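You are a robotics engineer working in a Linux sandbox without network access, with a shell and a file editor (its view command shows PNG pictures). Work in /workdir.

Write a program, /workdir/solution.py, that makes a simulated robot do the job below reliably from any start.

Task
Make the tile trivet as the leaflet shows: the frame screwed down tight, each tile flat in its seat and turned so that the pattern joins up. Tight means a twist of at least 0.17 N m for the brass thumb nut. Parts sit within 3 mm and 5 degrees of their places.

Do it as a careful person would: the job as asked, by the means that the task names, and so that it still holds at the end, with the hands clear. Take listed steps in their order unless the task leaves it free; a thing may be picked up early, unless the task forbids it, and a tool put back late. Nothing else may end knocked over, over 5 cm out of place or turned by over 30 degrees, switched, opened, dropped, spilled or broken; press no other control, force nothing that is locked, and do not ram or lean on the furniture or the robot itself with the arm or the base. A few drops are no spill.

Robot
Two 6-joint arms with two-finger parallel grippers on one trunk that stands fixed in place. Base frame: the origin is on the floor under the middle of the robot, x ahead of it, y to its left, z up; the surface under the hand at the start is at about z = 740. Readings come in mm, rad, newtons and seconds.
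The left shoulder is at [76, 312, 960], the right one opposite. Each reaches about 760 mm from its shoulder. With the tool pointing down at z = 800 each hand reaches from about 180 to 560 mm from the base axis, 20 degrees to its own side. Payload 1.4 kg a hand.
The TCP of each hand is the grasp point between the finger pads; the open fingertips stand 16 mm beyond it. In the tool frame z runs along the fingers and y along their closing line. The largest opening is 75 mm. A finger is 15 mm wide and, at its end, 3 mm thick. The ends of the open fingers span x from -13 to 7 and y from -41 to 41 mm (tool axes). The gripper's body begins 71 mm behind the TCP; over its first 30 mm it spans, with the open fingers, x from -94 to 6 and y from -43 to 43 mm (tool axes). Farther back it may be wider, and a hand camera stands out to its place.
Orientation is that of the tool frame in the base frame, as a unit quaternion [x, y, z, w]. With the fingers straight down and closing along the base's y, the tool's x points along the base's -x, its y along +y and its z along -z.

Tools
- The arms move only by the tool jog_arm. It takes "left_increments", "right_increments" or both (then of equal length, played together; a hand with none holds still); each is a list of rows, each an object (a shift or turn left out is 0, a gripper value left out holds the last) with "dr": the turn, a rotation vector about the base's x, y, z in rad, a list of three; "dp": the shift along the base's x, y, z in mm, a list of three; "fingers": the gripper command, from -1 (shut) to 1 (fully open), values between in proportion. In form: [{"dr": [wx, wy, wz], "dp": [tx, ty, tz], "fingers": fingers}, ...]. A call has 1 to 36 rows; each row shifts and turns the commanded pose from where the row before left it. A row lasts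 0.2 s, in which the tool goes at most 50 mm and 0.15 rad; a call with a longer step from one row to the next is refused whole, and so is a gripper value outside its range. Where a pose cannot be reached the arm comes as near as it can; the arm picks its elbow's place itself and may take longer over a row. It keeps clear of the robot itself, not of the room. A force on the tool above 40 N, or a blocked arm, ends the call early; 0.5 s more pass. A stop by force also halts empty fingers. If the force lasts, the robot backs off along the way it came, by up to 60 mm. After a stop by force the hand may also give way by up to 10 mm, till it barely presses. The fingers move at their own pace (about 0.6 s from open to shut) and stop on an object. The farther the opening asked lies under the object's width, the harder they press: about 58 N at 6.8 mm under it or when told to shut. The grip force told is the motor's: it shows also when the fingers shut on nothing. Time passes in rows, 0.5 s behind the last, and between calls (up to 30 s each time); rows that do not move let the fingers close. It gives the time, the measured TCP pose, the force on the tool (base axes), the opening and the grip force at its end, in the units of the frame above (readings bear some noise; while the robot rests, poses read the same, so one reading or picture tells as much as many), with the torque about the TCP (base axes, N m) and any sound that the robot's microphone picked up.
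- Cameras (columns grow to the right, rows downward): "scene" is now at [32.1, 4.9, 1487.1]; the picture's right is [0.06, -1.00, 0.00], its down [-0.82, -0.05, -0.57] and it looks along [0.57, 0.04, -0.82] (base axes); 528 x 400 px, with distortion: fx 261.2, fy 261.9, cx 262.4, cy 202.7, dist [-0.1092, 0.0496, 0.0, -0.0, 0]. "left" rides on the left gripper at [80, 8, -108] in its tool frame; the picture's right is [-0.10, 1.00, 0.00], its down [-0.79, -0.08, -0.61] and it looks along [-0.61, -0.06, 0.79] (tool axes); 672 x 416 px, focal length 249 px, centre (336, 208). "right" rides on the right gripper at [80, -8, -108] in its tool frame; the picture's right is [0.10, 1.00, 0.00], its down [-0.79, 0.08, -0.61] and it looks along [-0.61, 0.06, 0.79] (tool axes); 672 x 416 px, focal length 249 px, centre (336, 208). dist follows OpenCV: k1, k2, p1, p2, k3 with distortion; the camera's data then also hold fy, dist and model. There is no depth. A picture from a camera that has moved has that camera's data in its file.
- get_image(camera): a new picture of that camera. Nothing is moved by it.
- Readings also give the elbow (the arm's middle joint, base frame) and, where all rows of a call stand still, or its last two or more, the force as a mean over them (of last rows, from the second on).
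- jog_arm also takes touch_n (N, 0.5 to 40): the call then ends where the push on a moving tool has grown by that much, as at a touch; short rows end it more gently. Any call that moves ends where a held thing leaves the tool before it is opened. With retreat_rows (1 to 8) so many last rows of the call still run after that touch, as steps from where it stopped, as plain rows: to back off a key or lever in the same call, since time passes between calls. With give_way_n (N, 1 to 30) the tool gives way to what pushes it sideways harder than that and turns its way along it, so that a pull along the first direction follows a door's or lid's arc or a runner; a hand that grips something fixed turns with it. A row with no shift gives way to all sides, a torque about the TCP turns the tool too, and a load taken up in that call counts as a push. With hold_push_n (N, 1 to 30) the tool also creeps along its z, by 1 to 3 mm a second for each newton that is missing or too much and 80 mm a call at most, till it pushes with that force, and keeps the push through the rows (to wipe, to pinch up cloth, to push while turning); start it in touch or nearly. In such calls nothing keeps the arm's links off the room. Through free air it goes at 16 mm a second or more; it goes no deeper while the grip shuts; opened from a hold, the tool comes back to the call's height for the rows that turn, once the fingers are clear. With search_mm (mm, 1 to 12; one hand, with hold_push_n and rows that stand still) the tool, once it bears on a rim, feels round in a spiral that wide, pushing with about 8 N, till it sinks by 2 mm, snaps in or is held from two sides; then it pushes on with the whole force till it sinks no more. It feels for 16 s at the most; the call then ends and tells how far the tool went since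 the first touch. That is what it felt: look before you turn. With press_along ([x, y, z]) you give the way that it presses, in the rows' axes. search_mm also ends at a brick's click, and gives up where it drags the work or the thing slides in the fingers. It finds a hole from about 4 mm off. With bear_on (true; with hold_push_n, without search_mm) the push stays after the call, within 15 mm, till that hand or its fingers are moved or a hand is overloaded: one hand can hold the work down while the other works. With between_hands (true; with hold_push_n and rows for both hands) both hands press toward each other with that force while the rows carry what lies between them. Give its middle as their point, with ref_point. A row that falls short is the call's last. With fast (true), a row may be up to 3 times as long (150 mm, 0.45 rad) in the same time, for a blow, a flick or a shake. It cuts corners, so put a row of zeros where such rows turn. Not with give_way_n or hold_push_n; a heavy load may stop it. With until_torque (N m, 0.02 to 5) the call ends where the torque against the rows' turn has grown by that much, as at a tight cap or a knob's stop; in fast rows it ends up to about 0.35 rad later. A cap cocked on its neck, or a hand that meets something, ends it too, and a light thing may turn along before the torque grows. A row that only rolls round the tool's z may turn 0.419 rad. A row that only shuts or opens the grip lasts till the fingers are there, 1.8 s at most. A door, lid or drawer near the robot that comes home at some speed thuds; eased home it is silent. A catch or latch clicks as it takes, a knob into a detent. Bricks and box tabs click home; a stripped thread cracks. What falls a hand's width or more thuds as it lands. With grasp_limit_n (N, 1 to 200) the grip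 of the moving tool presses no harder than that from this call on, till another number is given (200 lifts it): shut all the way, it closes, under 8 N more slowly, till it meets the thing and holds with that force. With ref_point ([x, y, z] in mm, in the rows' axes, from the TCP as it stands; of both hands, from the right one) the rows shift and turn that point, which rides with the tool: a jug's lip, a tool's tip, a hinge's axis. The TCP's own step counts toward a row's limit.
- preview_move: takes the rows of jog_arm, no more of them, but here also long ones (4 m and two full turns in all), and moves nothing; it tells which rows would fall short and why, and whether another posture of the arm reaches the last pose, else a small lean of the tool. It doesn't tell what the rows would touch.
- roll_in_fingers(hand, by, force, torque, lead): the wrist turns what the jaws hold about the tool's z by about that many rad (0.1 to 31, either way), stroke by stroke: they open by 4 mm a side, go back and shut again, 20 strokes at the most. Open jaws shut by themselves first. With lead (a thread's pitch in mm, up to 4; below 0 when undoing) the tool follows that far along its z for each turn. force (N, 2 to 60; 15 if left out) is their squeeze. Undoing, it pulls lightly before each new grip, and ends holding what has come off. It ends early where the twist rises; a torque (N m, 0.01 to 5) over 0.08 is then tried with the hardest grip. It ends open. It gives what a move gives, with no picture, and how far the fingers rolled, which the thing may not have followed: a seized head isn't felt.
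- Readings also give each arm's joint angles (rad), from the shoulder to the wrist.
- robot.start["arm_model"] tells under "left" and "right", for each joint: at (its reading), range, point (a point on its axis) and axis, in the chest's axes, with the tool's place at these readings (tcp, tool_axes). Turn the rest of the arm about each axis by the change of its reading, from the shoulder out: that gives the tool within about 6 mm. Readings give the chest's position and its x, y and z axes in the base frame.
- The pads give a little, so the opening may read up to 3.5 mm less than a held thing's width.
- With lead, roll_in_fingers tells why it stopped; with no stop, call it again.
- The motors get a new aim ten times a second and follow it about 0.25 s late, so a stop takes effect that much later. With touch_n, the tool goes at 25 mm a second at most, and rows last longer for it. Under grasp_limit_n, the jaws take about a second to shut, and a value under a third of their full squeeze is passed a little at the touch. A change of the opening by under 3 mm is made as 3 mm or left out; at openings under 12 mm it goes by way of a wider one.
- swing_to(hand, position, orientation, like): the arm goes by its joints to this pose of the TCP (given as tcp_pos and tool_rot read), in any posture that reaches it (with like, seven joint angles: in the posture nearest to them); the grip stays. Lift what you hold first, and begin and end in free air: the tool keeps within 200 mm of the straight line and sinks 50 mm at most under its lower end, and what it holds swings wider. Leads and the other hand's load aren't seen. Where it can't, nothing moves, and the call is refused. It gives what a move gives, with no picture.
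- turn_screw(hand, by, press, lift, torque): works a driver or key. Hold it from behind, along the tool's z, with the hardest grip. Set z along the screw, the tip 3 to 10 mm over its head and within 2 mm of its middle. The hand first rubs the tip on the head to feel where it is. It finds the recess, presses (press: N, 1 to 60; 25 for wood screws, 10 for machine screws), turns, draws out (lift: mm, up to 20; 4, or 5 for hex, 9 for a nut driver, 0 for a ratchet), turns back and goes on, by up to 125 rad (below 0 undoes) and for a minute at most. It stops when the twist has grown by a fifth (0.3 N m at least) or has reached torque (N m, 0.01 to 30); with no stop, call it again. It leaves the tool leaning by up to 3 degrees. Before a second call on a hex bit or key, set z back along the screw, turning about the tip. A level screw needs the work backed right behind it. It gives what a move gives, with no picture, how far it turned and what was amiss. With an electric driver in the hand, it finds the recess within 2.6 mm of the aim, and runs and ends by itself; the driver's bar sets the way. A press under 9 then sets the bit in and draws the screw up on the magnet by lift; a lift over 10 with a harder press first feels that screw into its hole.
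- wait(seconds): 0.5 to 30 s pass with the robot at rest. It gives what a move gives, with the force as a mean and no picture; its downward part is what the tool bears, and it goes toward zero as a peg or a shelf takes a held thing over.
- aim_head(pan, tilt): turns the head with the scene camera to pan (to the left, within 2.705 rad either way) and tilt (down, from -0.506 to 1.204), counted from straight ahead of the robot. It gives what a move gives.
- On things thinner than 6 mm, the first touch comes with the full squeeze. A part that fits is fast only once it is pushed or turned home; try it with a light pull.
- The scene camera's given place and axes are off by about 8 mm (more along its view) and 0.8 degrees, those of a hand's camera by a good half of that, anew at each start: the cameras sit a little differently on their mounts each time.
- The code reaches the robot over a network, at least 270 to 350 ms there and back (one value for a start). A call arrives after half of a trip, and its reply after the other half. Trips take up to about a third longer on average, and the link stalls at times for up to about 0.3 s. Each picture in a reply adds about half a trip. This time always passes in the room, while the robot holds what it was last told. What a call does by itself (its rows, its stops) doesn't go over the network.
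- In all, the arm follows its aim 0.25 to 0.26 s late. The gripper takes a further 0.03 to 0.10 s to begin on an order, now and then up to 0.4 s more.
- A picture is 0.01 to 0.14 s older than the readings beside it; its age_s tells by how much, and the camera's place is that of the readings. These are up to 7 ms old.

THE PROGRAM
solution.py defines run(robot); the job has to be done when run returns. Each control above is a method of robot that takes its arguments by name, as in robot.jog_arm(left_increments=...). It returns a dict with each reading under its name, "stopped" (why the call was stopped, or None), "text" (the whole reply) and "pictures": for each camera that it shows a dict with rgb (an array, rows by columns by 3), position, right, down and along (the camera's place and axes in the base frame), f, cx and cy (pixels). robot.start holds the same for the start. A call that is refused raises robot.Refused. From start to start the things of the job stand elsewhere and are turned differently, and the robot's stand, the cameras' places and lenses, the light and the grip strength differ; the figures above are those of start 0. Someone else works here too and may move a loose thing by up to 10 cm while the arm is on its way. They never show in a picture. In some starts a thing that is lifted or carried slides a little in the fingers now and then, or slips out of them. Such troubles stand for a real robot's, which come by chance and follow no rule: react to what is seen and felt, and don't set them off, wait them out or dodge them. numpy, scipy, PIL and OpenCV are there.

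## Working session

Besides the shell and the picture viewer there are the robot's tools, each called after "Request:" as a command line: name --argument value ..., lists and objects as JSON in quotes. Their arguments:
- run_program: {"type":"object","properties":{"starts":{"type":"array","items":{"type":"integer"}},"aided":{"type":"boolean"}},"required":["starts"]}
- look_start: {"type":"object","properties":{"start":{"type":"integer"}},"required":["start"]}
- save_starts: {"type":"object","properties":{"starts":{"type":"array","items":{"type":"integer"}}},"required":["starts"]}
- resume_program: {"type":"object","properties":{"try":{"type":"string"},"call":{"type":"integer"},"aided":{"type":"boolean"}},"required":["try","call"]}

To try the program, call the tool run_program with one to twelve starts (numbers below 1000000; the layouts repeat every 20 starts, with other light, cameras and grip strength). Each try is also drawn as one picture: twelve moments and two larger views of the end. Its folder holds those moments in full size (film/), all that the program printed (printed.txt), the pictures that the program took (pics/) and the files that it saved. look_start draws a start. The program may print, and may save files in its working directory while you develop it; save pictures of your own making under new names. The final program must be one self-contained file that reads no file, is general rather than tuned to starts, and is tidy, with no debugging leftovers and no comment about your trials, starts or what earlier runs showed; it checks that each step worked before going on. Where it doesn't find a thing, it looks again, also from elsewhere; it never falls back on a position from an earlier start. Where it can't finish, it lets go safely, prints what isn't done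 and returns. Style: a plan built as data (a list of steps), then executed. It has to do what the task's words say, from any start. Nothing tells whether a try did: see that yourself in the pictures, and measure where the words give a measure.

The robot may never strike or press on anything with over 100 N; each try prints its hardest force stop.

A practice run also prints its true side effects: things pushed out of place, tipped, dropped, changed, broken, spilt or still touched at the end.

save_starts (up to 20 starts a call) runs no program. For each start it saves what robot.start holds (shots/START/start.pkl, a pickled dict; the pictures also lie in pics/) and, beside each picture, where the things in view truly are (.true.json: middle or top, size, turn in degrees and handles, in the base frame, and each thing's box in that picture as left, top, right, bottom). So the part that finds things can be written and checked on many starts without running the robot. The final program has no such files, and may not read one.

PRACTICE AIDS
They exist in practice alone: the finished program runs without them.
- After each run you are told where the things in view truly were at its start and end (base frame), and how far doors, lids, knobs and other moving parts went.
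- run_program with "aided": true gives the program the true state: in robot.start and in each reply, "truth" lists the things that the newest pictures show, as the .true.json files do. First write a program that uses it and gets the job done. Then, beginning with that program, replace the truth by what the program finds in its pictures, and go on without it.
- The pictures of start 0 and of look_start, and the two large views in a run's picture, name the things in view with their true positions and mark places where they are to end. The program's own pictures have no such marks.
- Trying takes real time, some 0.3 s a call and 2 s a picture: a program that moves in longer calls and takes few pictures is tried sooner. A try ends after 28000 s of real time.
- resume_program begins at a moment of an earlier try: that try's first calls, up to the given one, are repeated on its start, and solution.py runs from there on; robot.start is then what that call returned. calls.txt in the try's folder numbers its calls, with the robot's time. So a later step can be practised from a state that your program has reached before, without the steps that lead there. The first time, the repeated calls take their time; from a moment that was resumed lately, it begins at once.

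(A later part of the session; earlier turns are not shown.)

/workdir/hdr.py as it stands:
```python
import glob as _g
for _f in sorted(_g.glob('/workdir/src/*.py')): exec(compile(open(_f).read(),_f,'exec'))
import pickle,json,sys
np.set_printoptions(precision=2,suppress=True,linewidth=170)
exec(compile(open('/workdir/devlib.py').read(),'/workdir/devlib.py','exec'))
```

```bash
cd /workdir && cat src/k_run.py src/h_plan.py src/g_route.py src/f_hand.py
```

```text
# ---------------------------------------------------------------- the plan

ATTEMPTS = 6


@dataclass
class Step:
    words: str
    action: object
    arguments: tuple = ()


def make_plan(job):
    """The leaflet's steps in their order, after getting to know the bench."""
    plan = [Step("raise the hands", job.free_hands), Step("find the base", job.find_board)]
    plan += [Step(f"calibrate the {hand.name} hand", job.calibrate, (hand,)) for hand in job.hands]
    plan += [Step("fetch what lies behind the base", job.fetch_from_behind)]
    plan += [Step(f"put on the {seat.name}", job.install, (seat,)) for seat in RAIL_SEATS]
    for seat in NUT_SEATS:
        plan += [Step(f"put on the {seat.name}", job.install, (seat,)), Step(f"tighten the {seat.name}", job.tighten, (seat,))]
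    plan += [Step(f"lay the {seat.name}", job.install, (seat,)) for seat in TILE_SEATS]
    return plan + [Step("check that the tiles lie flat", job.review)]


def carry_out(job, step):
    """Does a step, starting it afresh with free hands where it goes wrong; tells whether it is done."""
    for attempt in range(ATTEMPTS):
        try:
            if attempt:
                job.free_hands()
            step.action(*step.arguments)
            checkpoint(job, step.words)  # DEV
            return True
        except (Trouble, job.robot.Refused, np.linalg.LinAlgError, cv2.error) as trouble:
            log("TROUBLE", step.words, ":", trouble, "" if isinstance(trouble, Trouble) else traceback.format_exc())  # DEV
            print(f"Could not {step.words}: {trouble}.")
    return False


def execute(job, plan):
    done = len(list(itertools.takewhile(lambda step: carry_out(job, step), plan)))
    last_steps = [Step("let go", job.free_hands), Step("take the hands away", job.give_room, (None,))]
    left = plan[done:] + [step for step in last_steps if not carry_out(job, step)]
    print("Not done: " + "; ".join(step.words for step in left) + "." if left else "The trivet is made.")


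def run(robot):
    job = Assembler(robot)
    execute(job, make_plan(job))

# ---------------------------------------------------------------- the seats

RAIL_TOP, LAP, THREAD = 11.0, 5.5, 5.5  # heights: the frame, its half laps, a nut that only sits on its thread


def rail_seat(name, x, y):
    """Light rails lie near and far, dark ones left and right; a dark one passes the laps best a little outward."""
    if x:
        return Seat(name, LIGHT_RAIL, shift(x * STUD, 0, LAP) @ turn(z=np.pi / 2), [Gate(0, 0, STUD_HEIGHT, 0.7)])
    return Seat(name, DARK_RAIL, shift(0, y * STUD, LAP), [Gate(0, 0, STUD_HEIGHT - LAP, 0.7), Gate(0, 0.4 * y, LAP, 0.9)])


def nut_seat(name, x, y):
    return Seat(name, NUT, shift(x * STUD, y * STUD, RAIL_TOP + 8), [Gate(0, 0, STUD_HEIGHT - RAIL_TOP - 0.7, 0.7)], THREAD)


def tile_seat(name, x, y):
    """An outer tile has to go between the frame and its neighbours before it gets to the ribs."""
    kind = TILES[abs(x) + abs(y)]
    outward = np.arctan2(y, x) - (np.pi / 4 if kind is CORNER_TILE else 0)
    gates = [Gate(-1.2 * x, -1.2 * y, kind.size[2], 1.0)] if x or y else []
    return Seat(name, kind, shift(x * PITCH, y * PITCH, kind.size[2] / 2) @ turn(z=outward), gates)


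RAIL_SEATS = [rail_seat("far rail", 1, 0), rail_seat("near rail", -1, 0), rail_seat("left rail", 0, 1), rail_seat("right rail", 0, -1)]
NUT_SEATS = [nut_seat("far left nut", 1, 1), nut_seat("far right nut", 1, -1),
             nut_seat("near left nut", -1, 1), nut_seat("near right nut", -1, -1)]
TILE_SEATS = [tile_seat("middle tile", 0, 0),
              tile_seat("far tile", 1, 0), tile_seat("left tile", 0, 1), tile_seat("right tile", 0, -1), tile_seat("near tile", -1, 0),
              tile_seat("far left tile", 1, 1), tile_seat("far right tile", 1, -1),
              tile_seat("near left tile", -1, 1), tile_seat("near right tile", -1, -1)]
SEATS = RAIL_SEATS + NUT_SEATS + TILE_SEATS

# ---------------------------------------------------------------- choosing hands, grips and routes


@dataclass(eq=False)
class Part:
    """A part and its pose as last seen; seat is where it has been fitted, astray that it may lie on others."""
    kind: Kind
    T: np.ndarray
    seat: object = None
    failures: int = 0
    astray: bool = False


@dataclass
class Gate:
    """A narrow place on the way into a seat: its offset in the base's axes, and the error that it allows."""
    x: float
    y: float
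    height: float
    room: float

    def over(self, place):
        return shift(self.x, self.y, self.height) @ place


@dataclass(eq=False)
class Seat:
    """Where a part belongs, in the base's frame; stop is the height down to which it merely slides."""
    name: str
    kind: Kind
    T: np.ndarray
    gates: list
    stop: float = 0.0


@dataclass(eq=False)
class Grip:
    """The tool's pose in a part's frame; a rough grip is not square and only good for fetching."""
    tool: np.ndarray
    width: float
    cost: float
    rough: bool = False

    @property
    def opening(self):
        return min(self.width + 14, FULL_OPENING)


@functools.cache
def grips_for(kind):
    """The ways to hold a part, leaving out those that its symmetry repeats."""
    made = []

    def add(azimuth, lean, back, height, cost=0.0):
        tip = (-back - 6 * max(0, 1 - lean / 45), 0, height - kind.size[2] / 2)
        tool = turn(z=azimuth * DEG) @ hand_pose(tip, 0, lean * DEG)
        made.append(Grip(tool, kind.size[1], cost + ((lean - 12) / 25) ** 2))

    if kind in RAILS:
        for lean, back in itertools.product((10, 22, 34, 44), (27, 42, 60)):
            add(0, lean, back, 2.6, (back / 50) ** 2)
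    elif kind is NUT:
        for lean in (0, 12, 24, 33, 40, 44, 48):
            add(0, lean, 0, 5.5)
        for angle in (-37, -49, -70, -135, -156, 100, 127):  # from all round, for a nut that has fallen over
            made.append(Grip(shift(z=2.5) @ turn(y=-angle * DEG) @ FINGERS_DOWN @ shift(-1.5, 0, -11.5), kind.size[1], 1.0, True))
        for azimuth, lean in itertools.product((-90, 90, -45, 45, -135, 135), (12, 33, 44)):  # by its two ends, or aslant
            tool = turn(y=np.pi / 2) @ turn(z=azimuth * DEG) @ hand_pose((lean / 7.5 - 6, 0, -5), 0, lean * DEG)
            made.append(Grip(tool, 18, 2.0, True) if abs(azimuth) == 90 else Grip(tool, 26, 4.0, True))
    else:
        for azimuth in range(0, round(kind.period / DEG), 90):
            for lean, back, height in itertools.product((0, 12, 24, 33, 40, 46), (0, 10), (4.5, 7.5)):
                add(azimuth, lean, back, height, back / 8 + (height > 5) * 0.7)
    return made


class Obstacles:
    """Boxes, given as (pose, half sizes), that a hand has to stay clear of."""

    def __init__(self, boxes):
        self.inverse = np.array([inv(T) for T, _ in boxes])
        self.half = np.array([half for _, half in boxes], float)

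    def distances(self, points):
        local = np.einsum("nij,pj->npi", self.inverse[:, :3, :3], points) + self.inverse[:, None, :3, 3]
        beyond = np.abs(local) - self.half[:, None]
        return (np.linalg.norm(np.maximum(beyond, 0), axis=2) + np.minimum(beyond.max(2), 0)).min(0)

    def clearance(self, tool, opening):
        points, radii = hand_points(opening)
        return (self.distances(apply(tool, points)) - radii).min()


def fixture_boxes(board):
    def block(xs, ys, top):
        return board @ shift(np.mean(xs), np.mean(ys), top - BOARD_Z - 50), (np.ptp(xs) / 2, np.ptp(ys) / 2, 50)

    whole, half, jig = (-1000, 1000), (-BOARD_HALF, BOARD_HALF), (-BOARD_HALF - 10, BOARD_HALF + 10)
    boxes = [block(whole, whole, TABLE_Z), block(MAT_X, MAT_Y, MAT_Z), block(half, half, BOARD_Z),
             block(jig, (-74, 74), MAT_Z + 6), block((-14, 14), jig, MAT_Z + 6)]
    for a, b in SIGNS:
        boxes.append(block((a * STUD - 4, a * STUD + 4), (b * STUD - 4, b * STUD + 4), BOARD_Z + STUD_HEIGHT))
    wall = (board @ shift(y=WALL_Y + 500), (1000, 500, 1000))
    return boxes + [block(xs, BATTENS_Y, BATTEN_TOP) for xs in BATTENS_X] + [wall]


def part_box(part):
    margin = 0 if part.seat else 2.5
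    return part.T, np.array(part.kind.size) / 2 + [margin, margin, margin / 2]


def reach_cost(hand, tool):
    """Nothing in a comfortable posture, more near the joints' ends, infinite beyond them."""
    margin, elbow = hand.margin(tool), hand.joints_for(tool)[2]
    return np.inf if margin < 0.01 else 3 * max(0.0, 1 - margin / 0.3) ** 2 + 4 * max(0.0, (1 - elbow) / 0.4) ** 2


def on_side(T):
    return abs(T[2, 2]) < 0.6


def twins(kind, T):
    """The poses in which a part looks the same; of a nut on its side only those with a level y axis."""
    return [T @ turn(z=angle) for angle in np.arange(0, 2 * np.pi - 1e-6, np.pi if on_side(T) else kind.period)]


def nearest_twin(kind, T, like):
    return min(twins(kind, T), key=lambda twin: norm(gap(twin, like)[3:]))


def tipped(kind):
    """How a part may be tipped as it enters, with the cost: a rail can go on its studs a little aslant."""
    angles = [0] + [s * a for a in range(4, 21, 2) for s in (1, -1)] if kind is LIGHT_RAIL else [0]
    return [(shift(z=-5.5) @ turn(x=angle * DEG) @ shift(z=5.5), (angle / 11) ** 2) for angle in angles]


def drop_height(obstacles, tool, grip):
    """How far above its seat a part has to be let go for the opening fingers to stay clear."""
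    return next((lift for lift in np.arange(0, 8, 0.5)
                 if obstacles.clearance(shift(z=lift) @ tool, grip.width + 5) > 0.7), np.inf)


def stroke_ends(hand, nut, tool):
    """How far the hand can swing about a nut's axis, its elbow well bent: back, and in the screwing sense."""
    def easy(angle):
        T = swung(nut, angle * DEG, tool)
        return hand.margin(T) > 0.12 and hand.joints_for(T)[2] > 0.78

    return [max(itertools.takewhile(lambda a: easy(sense * a), range(0, 101, 4)), default=0) * sense * DEG for sense in (1, -1)]


def screwing_grip(hands, stud):
    """The hand, and its pose in the middle of a stroke, that turn a nut in the longest easy strokes."""
    def worth(way):
        hand, tool = way
        return np.ptp(stroke_ends(hand, stud, tool)) - 0.3 * tilt_of(tool @ FINGERS_DOWN)

    return max(((hand, pose(stud[:3, 3]) @ turn(z=bearing(hand.name, stud[:, 3])) @ grip.tool)
                for hand in hands for grip in grips_for(NUT) if not grip.rough), key=worth)


@dataclass
class Options:
    """For each hand and grip the cost of holding a part at a place, and the part's pose that is meant."""
    cost: np.ndarray
    poses: dict


def options(hands, kind, T, obstacles, seated=False):
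    grips = grips_for(kind)
    found = Options(np.full((len(hands), len(grips)), np.inf), {})
    ways = itertools.product(enumerate(hands), enumerate(grips), twins(kind, T), tipped(kind)[:None if seated else 1])
    for (h, hand), (g, grip), place, (tip, cost) in ways:
        tool = place @ tip @ grip.tool
        if seated and grip.rough or np.cos(yaw_of(tool @ FINGERS_DOWN) - bearing(hand.name, tool[:, 3])) < -0.5:
            continue
        cost += reach_cost(hand, tool)
        if cost >= found.cost[h, g]:
            continue
        if not seated:
            clearance = obstacles.clearance(tool, grip.opening)
            cost += np.inf if clearance < 0.8 else max(0.0, 2.5 - clearance)
        elif kind is not NUT:
            cost += drop_height(obstacles, tool, grip) * 0.6
        cost += 0.1 * (1 - np.cos(yaw_of(tool @ FINGERS_DOWN) - bearing(hand.name, tool[:, 3])))
        if cost < found.cost[h, g]:
            found.cost[h, g], found.poses[h, g] = cost, place
    return found


@dataclass
class Move:
    """One carry: take the part at start, and bring it to end, which may be its seat."""
    cost: float
    hand: Hand = None
    grip: Grip = None
    start: np.ndarray = None
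    end: np.ndarray = None
    final: bool = False


def cheapest(kind, ways):
    return (ways.cost + [grip.cost for grip in grips_for(kind)]).min()


def best_move(hands, kind, here, there):
    grips = grips_for(kind)
    total = here.cost + there.cost + [grip.cost for grip in grips] + 3
    h, g = np.unravel_index(total.argmin(), total.shape)
    if not np.isfinite(total[h, g]):
        return Move(np.inf)
    return Move(total[h, g], hands[h], grips[g], here.poses[h, g], there.poses[h, g])


def first_move(hands, kind, here, seat, stops):
    """The first carry of the cheapest way to a seat, with up to two changes of grip on the table."""
    direct = best_move(hands, kind, here, seat)
    direct.final = True
    if direct.cost < 9:
        return direct
    stops = stops()
    last = [best_move(hands, kind, stop, seat).cost for stop in stops]
    moves = [direct]
    for stop, rest in zip(stops, last):
        move = best_move(hands, kind, here, stop)
        move.cost += min([rest] + [best_move(hands, kind, stop, other).cost + cost for other, cost in zip(stops, last)])
        moves.append(move)
    return min(moves, key=lambda move: move.cost)

# ---------------------------------------------------------------- a hand with its camera

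SAFE_Z = 805.0  # clear of everything on the bench
BULK = np.array([[83, 0, -112, 18], [-44, 0, -120, 58], [-44, 0, -166, 55], [-44, 0, -230, 55]]  # camera, body, wrist: x, y, z, radius
                + [[x, y, -79, 12] for x in range(-86, 0, 14) for y in (-35, 35)])  # the body's front edges
PARKING = {"left": 400.0, "right": -490.0}  # y at which a hand waits, out of the scene camera's view
BODY_ROW = 270  # from this row on a hand's picture shows the gripper's body
COARSE, FINE = ((2, 6), (1, 5), (1, 3)), ((1, 4), (1, 3))


@functools.lru_cache(16)
def hand_points(opening):
    """Points on the fingers' lower edges and balls for the rest of the hand, with their radii."""
    z = np.array([16, 13, 10, 6, 2, -4, -12.9])
    share = (16 - z) / 28.9
    near = np.c_[6 + 0 * z, 1.92 + 5.44 * share, z]
    far = np.c_[-5 - 26.5 * share, 1.92 + 1.1 * share, z]
    outer = np.r_[near, far, [[0.5, 1.92, 16], [6, 16, -35], [6, 26, -57], [-69, 10, -57]]]
    one = np.r_[outer, outer[:15] * [1, 0, 1]] + [0, opening / 2, 0]
    return np.r_[one, one * [1, -1, 1], BULK[:, :3]], np.r_[np.zeros(2 * len(one)), BULK[:, 3]]


@functools.cache
def surface_of(kind):
    """Points along a part's edges."""
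    if kind is NUT:
        return np.r_[circle(0, 0, -8, 7.4), circle(0, 0, -3, 11), circle(0, 0, 8, 11)]
    along = np.linspace(-0.5, 0.5, kind.size[0] // 5)
    edges = [(t, s) for t in along for s in (-0.5, 0.5)] + [(s, t) for t in np.linspace(-0.5, 0.5, 10) for s in (-0.5, 0.5)]
    return np.array([(x, y, z) for x, y in edges for z in (-0.5, 0.5)]) * kind.size


def prior_in(frame, mm, degrees):
    """The information on a pose that is known so well along and about the axes of a frame."""
    weight = tolerance(frame, mm, degrees)
    return weight.T @ weight


class Hand(Arm):
    """An arm that sees: it knows where its camera sits and where the part in its fingers is."""

    def __init__(self, robot, name):
        super().__init__(robot, name)
        self.mount = inv(forward(name, self.q)) @ make_view(robot.start["pictures"][name]).camera
        self.parking = PARKING[name]
        self.sightings = []  # (joints, fit of the base)
        self.board = None  # the base's pose as last seen from about here
        self.held, self.hold = None, None  # the part, and its pose in the tool's frame

    def picture(self):
        view = make_view(self.robot.get_image(camera=self.name)["pictures"][self.name])
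        view.camera = self.tool @ self.mount
        view.clear[BODY_ROW:] = False
        return view

    def look(self):
        """A picture with the fingers masked out."""
        view = self.picture()
        fingers = np.zeros(view.clear.shape, np.uint8)
        for points in finger_points(self.opening):
            outline = cv2.convexHull(np.float32(view.project(apply(inv(self.mount), points))))
            cv2.fillConvexPoly(fingers, np.int32(np.rint(outline)), 1)
        view.clear &= cv2.dilate(fingers, np.ones((3, 3))) == 0
        return view

    def find_mount(self):
        """Finds the camera's true place from where it sees the open fingers."""
        view, faces = self.picture(), finger_faces(self.opening)
        nominal = inv(self.mount)
        found = fit(view, search(view, nominal, faces, 24, 2), faces, loose_prior(5, 0.5), COARSE, expected=nominal)
        if found.agree < 0.6:
            raise Trouble(f"the {self.name} camera does not show the fingers clearly")
        self.mount = inv(found.T)

    def calibrate(self, board):
        """Fits the arm's own errors to the sightings of the base."""
        spread = np.r_[np.full(6, 0.03), 0.02, 0.02, 20, 20, 4, np.full(3, 0.004)]
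        slack = np.diag(np.r_[np.full(3, 1.0), np.full(3, 0.003)] ** 2)
        weights = [np.linalg.cholesky(np.linalg.inv(found.cov + slack)).T for _, found in self.sightings]

        def mount_for(c):
            return pose(TIP) @ turn(*c[11:]) @ pose(-TIP) @ self.mount

        def errors(x):
            c = x * spread
            return np.concatenate([x] + [weight @ gap(inv(self.true_pose(q, c[:11]) @ mount_for(c)) @ board, found.T)
                                         for weight, (q, found) in zip(weights, self.sightings)])

        best = least_squares(errors, np.zeros(14), loss="soft_l1", f_scale=2).x * spread
        self.calibration = best[:11]
        return mount_for(best)

    def lowest(self, T):
        """The height of the lowest point of the hand and its load at a tool pose."""
        points, radii = hand_points(self.opening)
        heights = apply(T, points)[:, 2] - radii
        if self.held:
            heights = np.r_[heights, apply(T @ self.hold, surface_of(self.held.kind))[:, 2]]
        return heights.min()

    def raised(self, T):
        return shift(z=max(0.0, SAFE_Z - self.lowest(T))) @ T

    def reach(self, goal, opening=None, step=12.0):
        self.follow(self.line(self.tool, goal, step), opening)

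    def travel(self, goal, opening=None):
        """Up, across above everything on the bench, and down to the goal."""
        start, self.board = self.tool, None
        above_start, above_goal = self.raised(start), self.raised(goal)
        first, last = self.joints_for(above_start), self.joints_for(above_goal)
        count = int(max(np.abs(last - first) / [0.07, 0.07, 0.07, 0.12, 0.12, 0.12])) + 2
        shares = (1 - np.cos(np.linspace(0, np.pi, count + 1)[1:])) / 4 + np.linspace(0, 0.5, count + 1)[1:]
        across = [self.joints_for(self.raised(self.true_pose(first + (last - first) * share))) for share in shares]
        up = self.line(start, above_start, 20) if above_start[2, 3] > start[2, 3] else []
        down = self.line(above_goal, goal, 15) if above_goal[2, 3] > goal[2, 3] else []
        self.follow(up + across + down, opening, len(up))

    def park(self):
        goal = hand_pose((240, self.parking, 985), 0.3 * SIDE[self.name], 15 * DEG)
        if norm(gap(goal, self.tool)[:3]) > 25:
            self.travel(goal, None if self.held else FULL_OPENING)
```

```bash
cd /workdir && sed -n 284,300p src/j_work.py; cat src/e_spot.py; grep -n "MOCK" -A0 mock/11/log.txt | head; awk '/MOCK/{f=1} f' mock/11/log.txt | grep -v "  at \|miss\|tip off" | head -120
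```

```text
        self.see_held(hand, view)
        T = self.see_board(hand, view, [(inv(hand.mount) @ hand.hold, hand.held.kind.faces)]) @ place
        log("  at", show(gap(inv(T) @ hand.tool @ hand.hold, np.eye(4))), "hold", show(gap(hand.hold, np.eye(4))[:3]), hand.q[2].round(2))  # DEV
        return T, inv(T) @ hand.tool @ hand.hold

    def line_up(self, hand, place, aim, mm, done=lambda at: False, tries=14):
        """Nudges the held part onto the arc along which the shoulder alone lowers it to the aim."""
        for count in range(tries + 1):
            T, at = self.sight(hand, place)
            fall = hand.fall(hand.hold)
            shear = np.eye(6) - np.outer(fall - np.eye(6)[2], np.eye(6)[2])
            goal = moved(T @ inv(place) @ aim, fall * 2.7) @ inv(hand.hold)
            weight = seat_tolerance(hand.held.kind, T, mm, 1.8) @ shear
            log("     miss", (weight @ gap(goal @ hand.hold, hand.tool @ hand.hold)).round(1))  # DEV
            if done(at) or hand.miss(goal, hand.hold, weight) < 1 + 0.06 * count or count == tries:
                return at
            room = self.obstacles(hand.held).clearance(self.board @ inv(hand.board) @ goal, hand.opening)

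# ---------------------------------------------------------------- finding things anywhere in a picture

SURROUND = (160, 150, 140)  # between the mat's grey and the table's wood


def tones(rgb, blur):
    return opponent(np.log(rgb + 25), blur) * np.float32([0.7, 1, 1.5])


def from_above(view, camera, z, low, high, step):
    """The picture laid out on the level z: x runs down the rows, y along the columns."""
    x, y = (np.arange(a, b, step) for a, b in zip(low, high))
    points = apply(inv(camera), np.stack(np.broadcast_arrays(x[:, None], y, z), -1))
    pixels = view.project(points).astype(np.float32)
    clear = cv2.remap(view.clear.astype(np.uint8), pixels, None, cv2.INTER_NEAREST) * (points[..., 2] > 20)
    return cv2.remap(view.rgb, pixels, None, cv2.INTER_LINEAR), clear > 0


@functools.cache
def templates(kind, step, border=6.0):
    """A thing from straight above at many turns: turn, tones, its own mask and that with a border."""
    reach = int((np.hypot(*kind.size[:2]) / 2 + 2 * border) / step)
    height, size = 5000.0, 2 * reach + 1
    K = np.array([[height / step, 0, reach], [0, height / step, reach], [0, 0, 1]])
    camera = pose((0, 0, height), [[0, 1, 0], [1, 0, 0], [0, 0, -1]])
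    view = View(None, K, camera, np.ones((size, size), bool))
    angles = np.arange(0, kind.period - 1e-6, (4 if kind in RAILS else 15) * DEG)
    made = []
    for angle in np.arange(-20, 21, 4) * DEG if kind is BOARD else angles:
        drawn, _, owner = render(view, [(inv(camera) @ turn(z=angle), kind.faces)], 3, SURROUND)
        outside = cv2.distanceTransform((owner[1::3, 1::3] < 0).astype(np.uint8), cv2.DIST_L2, 3) * step
        made.append((angle, tones(drawn, 1.1), np.float32(outside == 0), np.float32(outside <= border)))
    return made


def edge_strength(rgb, blur):
    image = opponent(np.log(rgb + 25), blur) * np.float32([0.6, 1, 1])
    energy = sum((cv2.Sobel(image, cv2.CV_32F, *order, scale=0.125) ** 2).sum(2) for order in ((1, 0), (0, 1)))
    return np.sqrt(energy / (energy + 0.06 ** 2))


def nut_likeness(view, found, others):
    """How well a nut's rims and hole are where a fit has them: its outline is much the same from either end."""
    part = view.crop(*extent(view, found.T, NUT.faces, 6))
    marked = [Face(face.points, face.normal, np.full(3, 120 + 70 * round(face.normal[2]))) for face in NUT.faces[:-1]]
    marked.append(Face(NUT.faces[-1].points, NUT.faces[-1].normal, np.full(3, 255)))
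    drawn, _, owner = render(part, [(found.T, marked)] + others, 3, (0, 0, 0))
    drawn *= cv2.resize(np.float32(owner == 0), drawn.shape[1::-1], interpolation=cv2.INTER_AREA)[..., None]
    body = np.uint8(owner[1::3, 1::3] == 0)
    near, inside = ((change(body, np.ones((3, 3))) > 0) & part.clear for change in (cv2.dilate, cv2.erode))
    if inside.sum() < 30:
        return 0.0
    rims = np.corrcoef(edge_strength(drawn, 0.8)[near], edge_strength(part.rgb, 0.6)[near])[0, 1]
    red = part.rgb[inside][:, 0]
    hole = np.mean(red < 0.55 * np.percentile(red, 25)) - np.mean(drawn[inside][:, 0] > 230)
    return float(np.nan_to_num(rims)) + 0.6 * found.agree - 5 * min(abs(hole), 0.05)


def spot(view, camera, kind, z, low, high, count):
    """The likeliest places of a thing whose top is near the level z, as (score, pose) pairs."""
    step = 4.0 if kind is BOARD else 3.0 if kind in RAILS else 2.0
    rgb, clear = from_above(view, camera, z, low, high, step)
    seen = tones(rgb, 0.7)
    channels = cv2.split(seen)
    squares, hidden = (seen ** 2).sum(2), 1 - clear.astype(np.float32)
    best, best_angle = np.zeros((2,) + clear.shape, np.float32)

    def total(image, kernel):
        return cv2.filter2D(image, -1, kernel, borderType=cv2.BORDER_REPLICATE)

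    for angle, model, body, mask in templates(kind, step):
        area = mask.sum()
        pattern = (model - (model * mask[..., None]).sum((0, 1)) / area) * mask[..., None]
        own = (pattern ** 2).sum()
        dot = sum(total(a, b) for a, b in zip(channels, cv2.split(pattern)))
        power = total(squares, mask) - (total(seen, mask) ** 2).sum(2) / area
        hue = (total(seen, body) - (model * body[..., None]).sum((0, 1)) * np.float32([1, 0.88, 0.7])) / body.sum()
        score = dot / np.sqrt(own * (np.maximum(power, 0) + 0.15 * own))
        score *= np.exp(-((hue / np.float32([0.8, 0.4, 0.4])) ** 2).sum(2)) * (1 - total(hidden, mask) / area)
        best_angle[score > best] = angle
        best = np.maximum(best, score)
    found = []
    for _ in range(count):
        row, col = np.unravel_index(best.argmax(), best.shape)
        T = shift(low[0] + row * step, low[1] + col * step, z - kind.size[2] / 2) @ turn(z=best_angle[row, col])
        found.append((float(best[row, col]), T))
        cv2.circle(best, (int(col), int(row)), int(0.9 * kind.size[1] / step), 0.0, -1)
    return found
54:  56   112 MOCK hang
--
71:  79   157 MOCK drop
--
151: 162   297 MOCK hang
--
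408: 672  1454 MOCK drop
  56   112 MOCK hang
  59   117   seated [0.1 0.0 1.7 | 0.0 1.1 0.0] height 3.4 0.98 
  59   117   pressing 1.7 [('right', 40, [0.36, 1.02, 1.2, 0.23, -0.0, 0.0])]
  59   117 RUB right 5
  66   134   slid [-0.0 -0.0 -0.0 | -0.0 0.0 0.0] [0. 0.] [0, 0, 0]
  68   138   pressing 2.1 [('right', 40, [0.45, 1.14, 0.97, 0.33, -0.0, 0.0])]
  70   142   seated [-0.0 0.0 0.0 | -0.0 -0.0 -0.0] height 0.0 1.0 
  70   142 CHECKPOINT put on the far rail 18
  70   142 TAKE light rail right lean10 side0 az0 tip[-31.7   0.   -2.9] final cost3.3
  72   146   with right lean10 side0 az0 tip[-31.7   0.   -2.9] final cost3.3 [532.8 -193.0 760.5 | 0.0 0.0 0.0] 
  77   154   closed 23.02368098670575 0
  79   157   held anew 1.0 None [-0.0 -0.0 -0.1 | 0.0 -0.1 0.0]
  79   157   hold off [-0.0 -0.0 -0.1 | 0.1 -0.0 0.0] 23.02368098670575
  79   157 INSERT near rail drop 0.0 slant 0.0
  79   157 MOCK drop
  81   164   weak held 0.24 111
  81   164 TROUBLE put on the near rail : the light rail is not to be seen in the fingers 
  84   169 DROPPED light rail [441.8 -53.6 806.3]
  89   181   board moved [0.0 0.0 0.0 | 0.0 0.0 -0.0] 0.96
  89   181   found middle tile 0.78 [430.9 135.6 754. ] 60 
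  89   181   found edge tile 0.83 [528.6 243.3 754. ] -90 
  89   181   found edge tile 0.81 [540.6 129.6 754. ] 75 
  89   181   found edge tile 0.81 [676.2 251.3 754. ] 150 
  89   181   found edge tile 0.8 [456.8 392.9 754. ] 165 
  89   181   found corner tile 0.85 [316.4 334.8 746. ] 75 
  89   181   found corner tile 0.82 [409.2 240.  746. ] -15 
  89   181   found corner tile 0.8 [612.4 157.6 754. ] -90 
  89   181   found corner tile 0.76 [608.4 377.  754. ] 75 
  89   181   found light rail 0.88 [ 518.6 -168.5  760.5] 12 
  89   181   found dark rail 0.88 [ 530.6 -246.3  760.5] 0 
  89   181   found dark rail 0.84 [ 530.6 -357.   760.5] 0 
  89   181   found thumb nut 0.7 [ 532.2 -482.   748. ] 0 
  89   181   found thumb nut 0.66 [ 393.1 -397.3  748. ] 0 
  89   181   found thumb nut 0.58 [ 439.4 -512.2  748. ] 0 
  89   181   found thumb nut 0.57 [ 378.9 -510.2  748. ] 0 
  89   181 TAKE light rail right lean22 side0 az12 tip[-30.1   0.   -2.9] final cost3.5
  91   187   with right lean22 side0 az12 tip[-30.1   0.   -2.9] final cost3.5 [523.5 -169.6 760.5 | -0.0 -0.0 11.8] 
  96   195   closed 23.015512491706556 0
  98   198   held anew 1.0 None [-0.0 0.0 0.0 | -0.0 -0.0 0.0]
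  98   198   hold off [-0.0 0.0 -0.0 | -0.0 -0.0 -0.0] 23.015512491706556
  98   198 INSERT near rail drop 0.0 slant 0.0
 111   219   seated [0.0 0.0 -0.0 | 0.1 0.0 0.0] height -0.0 0.99 
 111   219 CHECKPOINT put on the near rail 32
 111   219 TAKE dark rail right lean34 side0 az0 tip[-28.5   0.   -2.9] final cost4.1
 113   226   with right lean34 side0 az-0 tip[-28.5   0.   -2.9] final cost4.1 [533.0 -249.0 760.4 | 0.1 -0.1 -0.0] 
 118   233   closed 23.178576620641362 0
 120   236   held anew 1.0 None [0.0 0.0 -0.0 | -0.0 0.0 0.0]
 120   236   hold off [-0.1 0.0 0.1 | 0.1 -0.0 -0.0] 23.178576620641362
 120   236 INSERT left rail drop 0.0 slant 0.0
 138   262   seated [-0.1 -0.0 0.0 | -0.0 0.0 -0.0] height 0.1 1.0 
 138   262 CHECKPOINT put on the left rail 34
 138   262 TAKE dark rail right lean10 side0 az0 tip[-31.7   0.   -2.9] final cost3.3
 140   268   with right lean10 side0 az0 tip[-31.7   0.   -2.9] final cost3.3 [532.8 -361.0 760.5 | -0.0 0.0 0.0] 
 145   275   closed 23.01147844348054 0
 147   278   held anew 1.0 None [-0.0 -0.0 -0.0 | 0.0 -0.0 0.0]
 147   278   hold off [-0.0 -0.0 0.0 | 0.0 -0.0 -0.0] 23.01147844348054
 147   278 INSERT right rail drop 0.0 slant 0.0
 162   297 MOCK hang
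 165   302   seated [0.2 0.0 1.7 | 0.5 0.7 0.0] height 2.8 1.0 
 165   302   pressing 0.9 [('right', 24, [0.42, 0.67, 1.74, 0.31, -0.0, 0.0])]
 165   302 RUB right 5
 172   319   slid [-0.0 -0.0 -0.0 | -0.0 0.0 -0.0] [ 0. -0.] [0, 0, 0]
 174   324   pressing 1.0 [('right', 24, [0.37, 0.87, 1.39, 0.47, -0.0, 0.0])]
 176   328   seated [0.0 0.0 -0.1 | 0.2 -0.1 -0.0] height 0.0 1.0 
 176   328 CHECKPOINT put on the right rail 36
 176   328 TAKE thumb nut right lean48 side0 az-30 tip[ 0.   0.  -2.5] final cost6.0
 178   334   with right lean48 side0 az-30 tip[ 0.   0.  -2.5] final cost6.0 [442.7 -517.9 748.1 | 0.0 0.0 -0.0] 
 183   342   closed 20.69900489789503 0
 185   345   held anew 1.0 None [-0.0 0.0 0.0 | -0.0 0.0 0.0]
 185   345   hold off [-0.1 0.0 0.1 | -0.0 0.0 0.0] 20.69900489789503
 185   345 INSERT far left nut drop 0 slant 0.0
 196   364   seated [0.0 -0.0 5.5 | -0.0 -0.0 -0.0] height 5.5 1.0 
 196   364 CHECKPOINT put on the far left nut 40
 196   364 TIGHTEN far left nut left 48 -48 lean 48
 199   379   seated [-0.0 -0.0 5.5 | -0.0 -0.0 0.0] height 5.5 1.0 
 201   382   seated [-0.1 -0.1 5.5 | -0.0 -0.0 0.0] height 5.5 1.0 
 203   385   felt 0.07 -0.03 [0, 0, 0] 20.975750475141382
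 205   390   turned -96 height 5.5
 208   397   seated [-0.0 -0.0 5.2 | -0.0 -0.0 -0.0] height 5.2 1.0 
 210   400   felt 0.07 0.0 [0, 0, 0] 20.97641011099403
 212   405   turned -96 height 5.2
 215   412   seated [-0.0 -0.0 5.0 | -0.0 -0.0 0.0] height 5.0 1.0 
 217   415   felt 0.07 0.0 [0, 0, 0] 20.976103788036944
 219   420   turned -96 height 5.0
 222   427   seated [0.0 -0.0 4.7 | -0.0 -0.0 0.0] height 4.7 1.0 
 224   430   felt 0.07 0.0 [0, 0, 0] 20.97624320721601
 226   435   turned -96 height 4.7
 229   442   seated [0.0 -0.0 4.4 | -0.0 0.0 0.0] height 4.4 1.0 
 231   445   felt 0.07 0.0 [0, 0, 0] 20.976050853961233
 233   450   turned -96 height 4.4
 236   457   seated [0.0 -0.0 4.2 | -0.0 -0.0 0.0] height 4.2 1.0 
 238   461   felt 0.07 0.0 [0, 0, 0] 20.976123204268735
 240   466   turned -96 height 4.2
 243   472   seated [0.0 0.0 3.9 | -0.0 0.0 0.0] height 3.9 1.0 
 245   476   felt 0.07 0.0 [0, 0, 0] 20.97624674892522
 247   481   turned -96 height 3.9
 250   487   seated [0.0 -0.0 3.6 | -0.0 0.0 0.0] height 3.6 1.0 
 252   491   felt 0.07 0.0 [0, 0, 0] 20.97650604485986
 254   496   turned -96 height 3.6
 257   502   seated [0.0 -0.0 3.3 | 0.0 0.0 0.0] height 3.3 1.0 
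 259   506   felt 0.07 0.0 [0, 0, 0] 20.976309338423683
 261   511   turned -96 height 3.3
 264   518   seated [0.0 -0.0 3.1 | 0.0 0.0 -0.0] height 3.1 1.0 
 266   521   felt 0.07 0.0 [0, 0, 0] 20.976318653158522
 268   526   turned -96 height 3.1
 271   533   seated [-0.0 -0.0 2.8 | -0.0 0.0 -0.0] height 2.8 1.0 
 273   536   felt 0.07 0.0 [0, 0, 0] 20.976334758246995
 275   541   turned -96 height 2.8
 278   548   seated [0.0 -0.0 2.5 | -0.0 0.0 0.0] height 2.5 1.0 
 280   551   felt 0.07 0.0 [0, 0, 0] 20.976047360274013
 282   556   turned -96 height 2.5
 285   563   seated [-0.0 -0.0 2.3 | -0.0 0.0 -0.0] height 2.3 1.0 
 287   566   felt 0.07 0.0 [0, 0, 0] 20.976879158290416
 289   571   turned -96 height 2.3
 292   578   seated [-0.0 -0.0 2.0 | 0.0 0.0 0.0] height 2.0 1.0 
 294   581   felt 0.07 0.0 [0, 0, 0] 20.976442163205913
 296   586   turned -96 height 2.0
 299   593   seated [0.0 -0.0 1.7 | 0.0 0.0 -0.0] height 1.7 1.0 
 301   596   felt 0.07 0.0 [0, 0, 0] 20.97667747016863
 303   601   turned -96 height 1.7
```

```bash
cd /workdir && cat mock.py
```

```text
"""kinematic mock of the robot for logic tests:  python3 mock.py START [drop_probability]"""
exec(open('hdr.py').read())
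import os
Arm.lead=lambda self,q,d: 0*d
STIFFNESS[:]=1e9; RUNNING_FRICTION[:]=0; PULSE_GAIN[:]=0.85
NAMES={'light frame rail':LIGHT_RAIL,'dark frame rail':DARK_RAIL,'middle tile':MIDDLE_TILE,'edge tile':EDGE_TILE,'corner tile':CORNER_TILE,'brass thumb nut':NUT}
NUT_LOOK=[Face(f.points,f.normal,f.colour*(1+.3*abs(f.normal[2]))) for f in NUT.faces]
class Mock:
    class Refused(Exception): pass
    def __init__(s,n,drop=0):
        s.rng=np.random.default_rng(n); s.drop=drop
        st=pickle.load(open(f'shots/{n}/start.pkl','rb')); s.start=st; s.t=0
        tr=json.load(open(f'shots/{n}/pics/000_scene.true.json')); tr=tr['things'] if isinstance(tr,dict) else tr
        s.board=shift(533,[t for t in tr if t['name'].startswith('light')][0]['centre'][1]+168,757)
        s.B=Bench.__new__(Bench); s.B.board=s.board; s.B.parts=[]
        for t in tr:
            if t['name'] not in NAMES: continue
            k=NAMES[t['name']]; T=pose(t['centre'])@turn(z=t['yaw']*DEG)
            if t['tilt']>45: T=T@turn(y=-t['tilt']*DEG)
            s.B.parts.append(Part(k,s.B.resting(k,T)))
        while sum(p.kind is NUT for p in s.B.parts)<4:
            p=Part(NUT,s.B.resting(NUT,shift(s.rng.uniform(350,600),s.rng.uniform(-560,-470))))
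            if all(apart(p.T,o.T)>60 for o in s.B.parts): s.B.parts.append(p)
        class R: start=st
        s.q={h:Arm(R,h).q for h in SIDE}; s.cmd={h:forward(h,s.q[h]) for h in SIDE}
        s.mount={h:inv(s.cmd[h])@make_view(st['pictures'][h]).camera for h in SIDE}
        s.open={h:75. for h in SIDE}; s.held={h:None for h in SIDE}; s.torque={h:0 for h in SIDE}; s.turned={}
        s.scene=make_view(st['pictures']['scene'])
    def reply(s,stopped=None):
        r=dict(stopped=stopped,time_s=s.t)
        for h,sg in SIDE.items():
            q=s.q[h]; T=forward(h,q)
            r.update({h+'_joint angles':[-sg*q[0],q[1],0,q[2],q[3],sg*q[4]+np.pi/2,-sg*q[5]],h+'_tcp_pos':T[:3,3],h+'_tool_rot':Rotation.from_matrix(T[:3,:3]).as_quat(),
              h+'_opening':s.open[h],h+'_wrist_torque':[0,0,s.torque[h]],h+'_contact_force':[0,0,0],h+'_finger_force':0})
        return r
    def release(s,h):
        p,_=s.held[h]; s.held[h]=None
        if p.seat: return
        for seat in SEATS:
            G=s.board@seat.T
            if seat.kind is p.kind and apart(G,p.T)<(7.5 if p.kind is CORNER_TILE else 4) and p.T[2,3]<G[2,3]+22:
                p.T=shift(z=seat.stop)@min(twins(p.kind,G),key=lambda T:norm(gap(T,p.T)[3:])); p.seat=seat; s.turned[p]=0
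                if p.kind is not NUT and s.rng.random()<s.drop*3: p.T=p.T@shift(z=1.6)@turn(y=(3.2 if p.kind in TILES else 1.2)*DEG); log('MOCK hang')
                return
        T=p.T
        if p.kind is NUT and tilt_of(T)>35*DEG: T=pose(T[:3,3])@turn(z=np.arctan2(-T[1,2],-T[0,2]))@turn(y=-(SIDE_REST if tilt_of(T)<140*DEG else np.pi))
        else: T=pose(T[:3,3])@turn(z=yaw_of(T))
        p.T=s.B.resting(p.kind,T)
    def move(s,h):
        old=forward(h,s.q[h]); s.q[h]=np.clip(inverse(h,s.cmd[h]),JOINT_LOW,JOINT_HIGH); T=forward(h,s.q[h])
        if s.held[h]:
            p,hold=s.held[h]
            if p.seat:
                d=-yaw_of(T@inv(old)); s.turned[p]=min(s.turned[p]+d,5.5*2*np.pi+0.6); s.torque[h]=0.07+0.63*max(0,s.turned[p]-5.5*2*np.pi)
                p.T=shift(z=max(0,5.5-s.turned[p]/2/np.pi))@s.board@p.seat.T
            else:
                p.T=T@hold
                if p.T[2,3]>805 and s.rng.random()<s.drop/12:
                    log('MOCK drop'); 
                    if p.kind is NUT: p.T=p.T@turn(z=s.rng.uniform(0,6))@turn(y=s.rng.choice([0,1.5,3.1]))
                    s.release(h); s.open[h]=0
        if not s.held[h]:
            pts,rad=hand_points(s.open[h]); 
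            c=Obstacles(fixture_boxes(s.board)+[(p.T,np.array(p.kind.size)/2) for p in s.B.parts if p.kind is not NUT]).clearance(T,s.open[h])
            if s.open[h]<1:
                a,b=apply(old,[0,0,16]),apply(T,[0,0,16])
                for p in s.B.loose():
                    la,lb=apply(inv(p.T),a),apply(inv(p.T),b)
                    if max(la[2],lb[2])<p.kind.size[2]/2+5 and (abs(la[:2])<np.array(p.kind.size[:2])/2).all(): p.T=shift(*(b-a)[:2])@p.T
            if s.open[h]<1 and c<0:
                for p in s.B.fitted():
                    if p.kind is not NUT: p.T=min(twins(p.kind,s.board@p.seat.T),key=lambda X:norm(gap(X,p.T)[3:]))
            elif c<-2.5: log('MOCK collision',round(c,1))
    def jog_arm(s,left_increments=None,right_increments=None,until_torque=None):
        h='left' if left_increments else 'right'; t0=s.torque[h]; s.t+=.9
        for row in left_increments or right_increments:
            assert norm(row['dp'])<=50 and norm(row['dr'])<=.15
            s.t+=.2; s.cmd[h]=moved(s.cmd[h],np.r_[row['dp'],row['dr']]); s.move(h)
            if 'fingers' in row:
                want=(row['fingers']+1)*37.5; T=forward(h,s.q[h])
                if s.held[h] and want>s.open[h]: s.release(h); s.torque[h]=0
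                if not s.held[h] and want<s.open[h]:
                    for p in s.B.parts:
                        L=inv(T)@p.T; local=apply(inv(p.T)@T,[0,0,13])
                        if want<1 and s.open[h]>20 and (np.abs(local)<np.array(p.kind.size)/2+[1,1,4]).all() and not(p.seat and p.kind is not NUT):
                            L[1,3]=0; s.held[h]=(p,L); want=np.ptp(apply(L,surface_of(p.kind))[:,1])-1; break
                if not(s.held[h] and want<s.open[h] and want<1): s.open[h]=want
            if until_torque and s.torque[h]-t0>until_torque: return s.reply('stopped at torque')
        return s.reply()
    def swing_to(s,hand,position,orientation):
        s.cmd[hand]=pose(position,Rotation.from_quat(orientation).as_matrix()); s.move(hand); s.t+=2; return s.reply()
    def aim_head(s,**k): return s.reply()
    def get_image(s,camera):
        s.t+=.7
        if camera=='scene': C=s.scene.camera; K=s.scene.K; shape=(400,528); extra=[]
        else: T=forward(camera,s.q[camera]); C=T@s.mount[camera]; K=np.array([[249,0,336],[0,249,208],[0,0,1.]]); shape=(416,672); extra=[(inv(C)@T,finger_faces(s.open[camera]))]
        v=View(None,K,C,np.ones(shape,bool))
        img=render(v,[(inv(C)@s.board,BOARD.faces+MAT_FACES)]+[(inv(C)@p.T,NUT_LOOK if p.kind is NUT else p.kind.faces) for p in s.B.parts]+extra,2,WOOD)[0]
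        img=(cv2.GaussianBlur(img,(0,0),.6)+s.rng.normal(0,2,img.shape)).clip(0,255).astype(np.uint8)
        s.last=img
        return dict(s.reply(),pictures={camera:dict(rgb=img,f=K[0,0],fy=K[1,1],cx=K[0,2],cy=K[1,2],position=C[:3,3],right=C[:3,0],down=C[:3,1],along=C[:3,2])})
if __name__=='__main__':
    n=int(sys.argv[1]); m=Mock(n,float(sys.argv[2]) if len(sys.argv)>2 else 0); os.makedirs(f'mock/{n}',exist_ok=True); os.chdir(f'mock/{n}')
    checkpoint=lambda job,tag='': (log('CHECKPOINT',tag,round(time.process_time())),open('log.txt','w').write('\n'.join(Rec.me.lines)))
    run(m); print(n,'seated',len(m.B.fitted()),'tight',sum(t>5.5*2*np.pi+.27 for t in m.turned.values()))
```

```bash
cd /workdir && sed -n '400,520p' mock/11/log.txt | cut -c1-170 | grep -v "found \(middle\|edge\|corner\)"; echo ======; grep -n "MOCK drop" mock/9/log.txt; awk '$1>=754' mock/9/log.txt | cut -c1-170 | grep -v "found \(middle\|edge\|corner\)" | head -60
```

```text
 661  1428 TAKE thumb nut right lean40 side0 az135 tip[-0.7  0.  -2.5] final cost4.3
 665  1443   with right lean40 side0 az135 tip[-0.7  0.  -2.5] final cost4.3 [289.9 -60.0 751.5 | -92.5 38.5 106.6] 
 667  1446   tip off [-0.0 -0.1 1.9 | -0.0 0.0 -0.2]
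 669  1449   tip off [-0.0 0.0 0.1 | 0.3 0.3 -0.2]
 670  1451   closed 21.007194412498023 0
 672  1454   held anew 1.0 None [-0.0 0.0 0.0 | 0.0 0.0 -0.0]
 672  1454   hold off [-0.1 0.0 0.1 | 0.1 0.4 -0.1] 21.007194412498023
 672  1454 INSERT near right nut drop 0 slant 0.0
 672  1454 MOCK drop
 674  1462   held free 0.38 0.23 [0.8 -3.7 1.2 | -0.1 -0.1 0.0]
 674  1462   weak held 0.38 56
 674  1462 TROUBLE put on the near right nut : the thumb nut is not to be seen in the fingers 
 677  1467 DROPPED thumb nut [ 436.1 -119.4  807.9]
 682  1479   board moved [-0.0 0.0 -0.0 | 0.0 -0.0 -0.0] 0.96
 682  1479   found thumb nut 0.41 [512.6 115.7 756. ] 0 
 682  1479 TAKE thumb nut left lean33 side0 az30 tip[-1.6  0.  -2.5] final cost5.0
 684  1485   odd 0.78 0.76 0
 684  1485   part again 0.43
 684  1485   odd 0.45 0.66 0
 684  1485   weak part 0.43 90
 684  1485 TROUBLE put on the near right nut : the thumb nut is not where it was 
 692  1502   board moved [-0.0 0.0 -0.0 | 0.0 -0.0 -0.0] 0.96
 692  1502   found thumb nut 0.2 [512.6 115.7 756. ] 0 
 692  1502 TAKE thumb nut left lean33 side0 az30 tip[-1.6  0.  -2.5] final cost5.0
 694  1508   odd 0.78 0.76 0
 694  1508   part again 0.46
 694  1508   odd 0.37 0.66 1
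 694  1508   weak part 0.46 80
 694  1508 TROUBLE put on the near right nut : the thumb nut is not where it was 
 702  1524   board moved [-0.0 0.0 0.0 | 0.0 -0.0 -0.0] 0.96
 702  1524   found thumb nut 0.1 [512.6 115.7 756. ] 0 
 702  1524 TAKE thumb nut left lean33 side0 az30 tip[-1.6  0.  -2.5] final cost5.0
 704  1531   odd 0.76 0.76 0
 704  1531   part again 0.41
 704  1531   odd 0.47 0.69 0
 704  1531   weak part 0.47 60
 704  1531 TROUBLE put on the near right nut : the thumb nut is not where it was 
 713  1549   board moved [-0.0 0.0 0.0 | 0.0 -0.0 -0.0] 0.96
 713  1549   found thumb nut 0.05 [512.6 115.7 756. ] 0 
 713  1549 TAKE thumb nut left lean33 side0 az30 tip[-1.6  0.  -2.5] final cost5.0
 715  1555   odd 0.78 0.77 0
 715  1555   part again 0.44
 715  1555   odd 0.54 0.68 1
 715  1555   weak part 0.44 81
 715  1555 TROUBLE put on the near right nut : the thumb nut is not where it was 
 723  1572   board moved [-0.0 0.0 -0.0 | 0.0 -0.0 -0.0] 0.96
 723  1572   found thumb nut 0.03 [512.6 115.7 756. ] 0 
 723  1572 TAKE thumb nut left lean33 side0 az30 tip[-1.6  0.  -2.5] final cost5.0
 725  1578   odd 0.79 0.79 1
 725  1578   part again 0.42
 725  1578   odd 0.47 0.66 0
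 725  1578   weak part 0.42 92
 725  1578 TROUBLE put on the near right nut : the thumb nut is not where it was 
 731  1588 CHECKPOINT let go 122
 732  1594 CHECKPOINT take the hands away 122
 732  1594 cpu 122
======
62:  74   162 MOCK drop
92:  93   202 MOCK drop
205: 218   422 MOCK drop
251: 248   487 MOCK drop
455: 635  1305 MOCK drop
 754  1614   odd 0.74 0.73 1
 754  1614   part again 0.39
 754  1614   weak part 0.39 77
 754  1614 TROUBLE put on the near right nut : the thumb nut is not where it was 
 762  1629   board moved [-0.0 -0.1 -0.0 | 0.0 -0.0 0.0] 0.98
 762  1629   found thumb nut 0.1 [470.8 365.  756. ] 0 
 762  1629 TAKE thumb nut left lean33 side0 az15 tip[-1.6  0.  -2.5] final cost3.9
 764  1634   odd 0.78 0.6 81
 764  1634   part again 0.51
 764  1634   weak part 0.51 73
 764  1634 TROUBLE put on the near right nut : the thumb nut is not where it was 
 772  1649   board moved [-0.0 -0.0 -0.0 | 0.0 0.0 0.0] 0.98
 772  1649   found thumb nut 0.05 [470.8 365.  756. ] 0 
 772  1649 TAKE thumb nut left lean33 side0 az15 tip[-1.6  0.  -2.5] final cost3.9
 774  1654   odd 0.41 0.58 81
 774  1654   part again 0.42
 774  1654   weak part 0.42 81
 774  1654 TROUBLE put on the near right nut : the thumb nut is not where it was 
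 783  1671   board moved [-0.0 -0.1 -0.0 | 0.0 0.0 0.0] 0.98
 783  1671   found thumb nut 0.02 [470.8 365.  756. ] 0 
 783  1671 TAKE thumb nut left lean33 side0 az15 tip[-1.6  0.  -2.5] final cost3.9
 785  1676   odd 0.4 0.55 82
 785  1676   part again 0.43
 785  1676   weak part 0.43 82
 785  1676 TROUBLE put on the near right nut : the thumb nut is not where it was 
 793  1691   board moved [-0.0 -0.1 -0.0 | 0.0 0.0 0.0] 0.98
 793  1691   found thumb nut 0.01 [470.8 365.  756. ] 0 
 793  1691 TAKE thumb nut left lean33 side0 az15 tip[-1.6  0.  -2.5] final cost3.9
 795  1696   odd 0.77 0.57 81
 795  1696   part again 0.46
 795  1696   weak part 0.46 68
 795  1696 TROUBLE put on the near right nut : the thumb nut is not where it was 
 803  1711   board moved [-0.0 -0.1 -0.0 | 0.0 0.0 0.0] 0.98
 803  1711   found thumb nut 0.01 [470.8 365.  756. ] 0 
 803  1711 TAKE thumb nut left lean33 side0 az15 tip[-1.6  0.  -2.5] final cost3.9
 805  1716   odd 0.73 0.73 0
 805  1716   part again 0.4
 805  1716   weak part 0.4 90
 805  1716 TROUBLE put on the near right nut : the thumb nut is not where it was 
 811  1726 CHECKPOINT let go 163
 813  1732 CHECKPOINT take the hands away 163
 813  1732 cpu 162
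```

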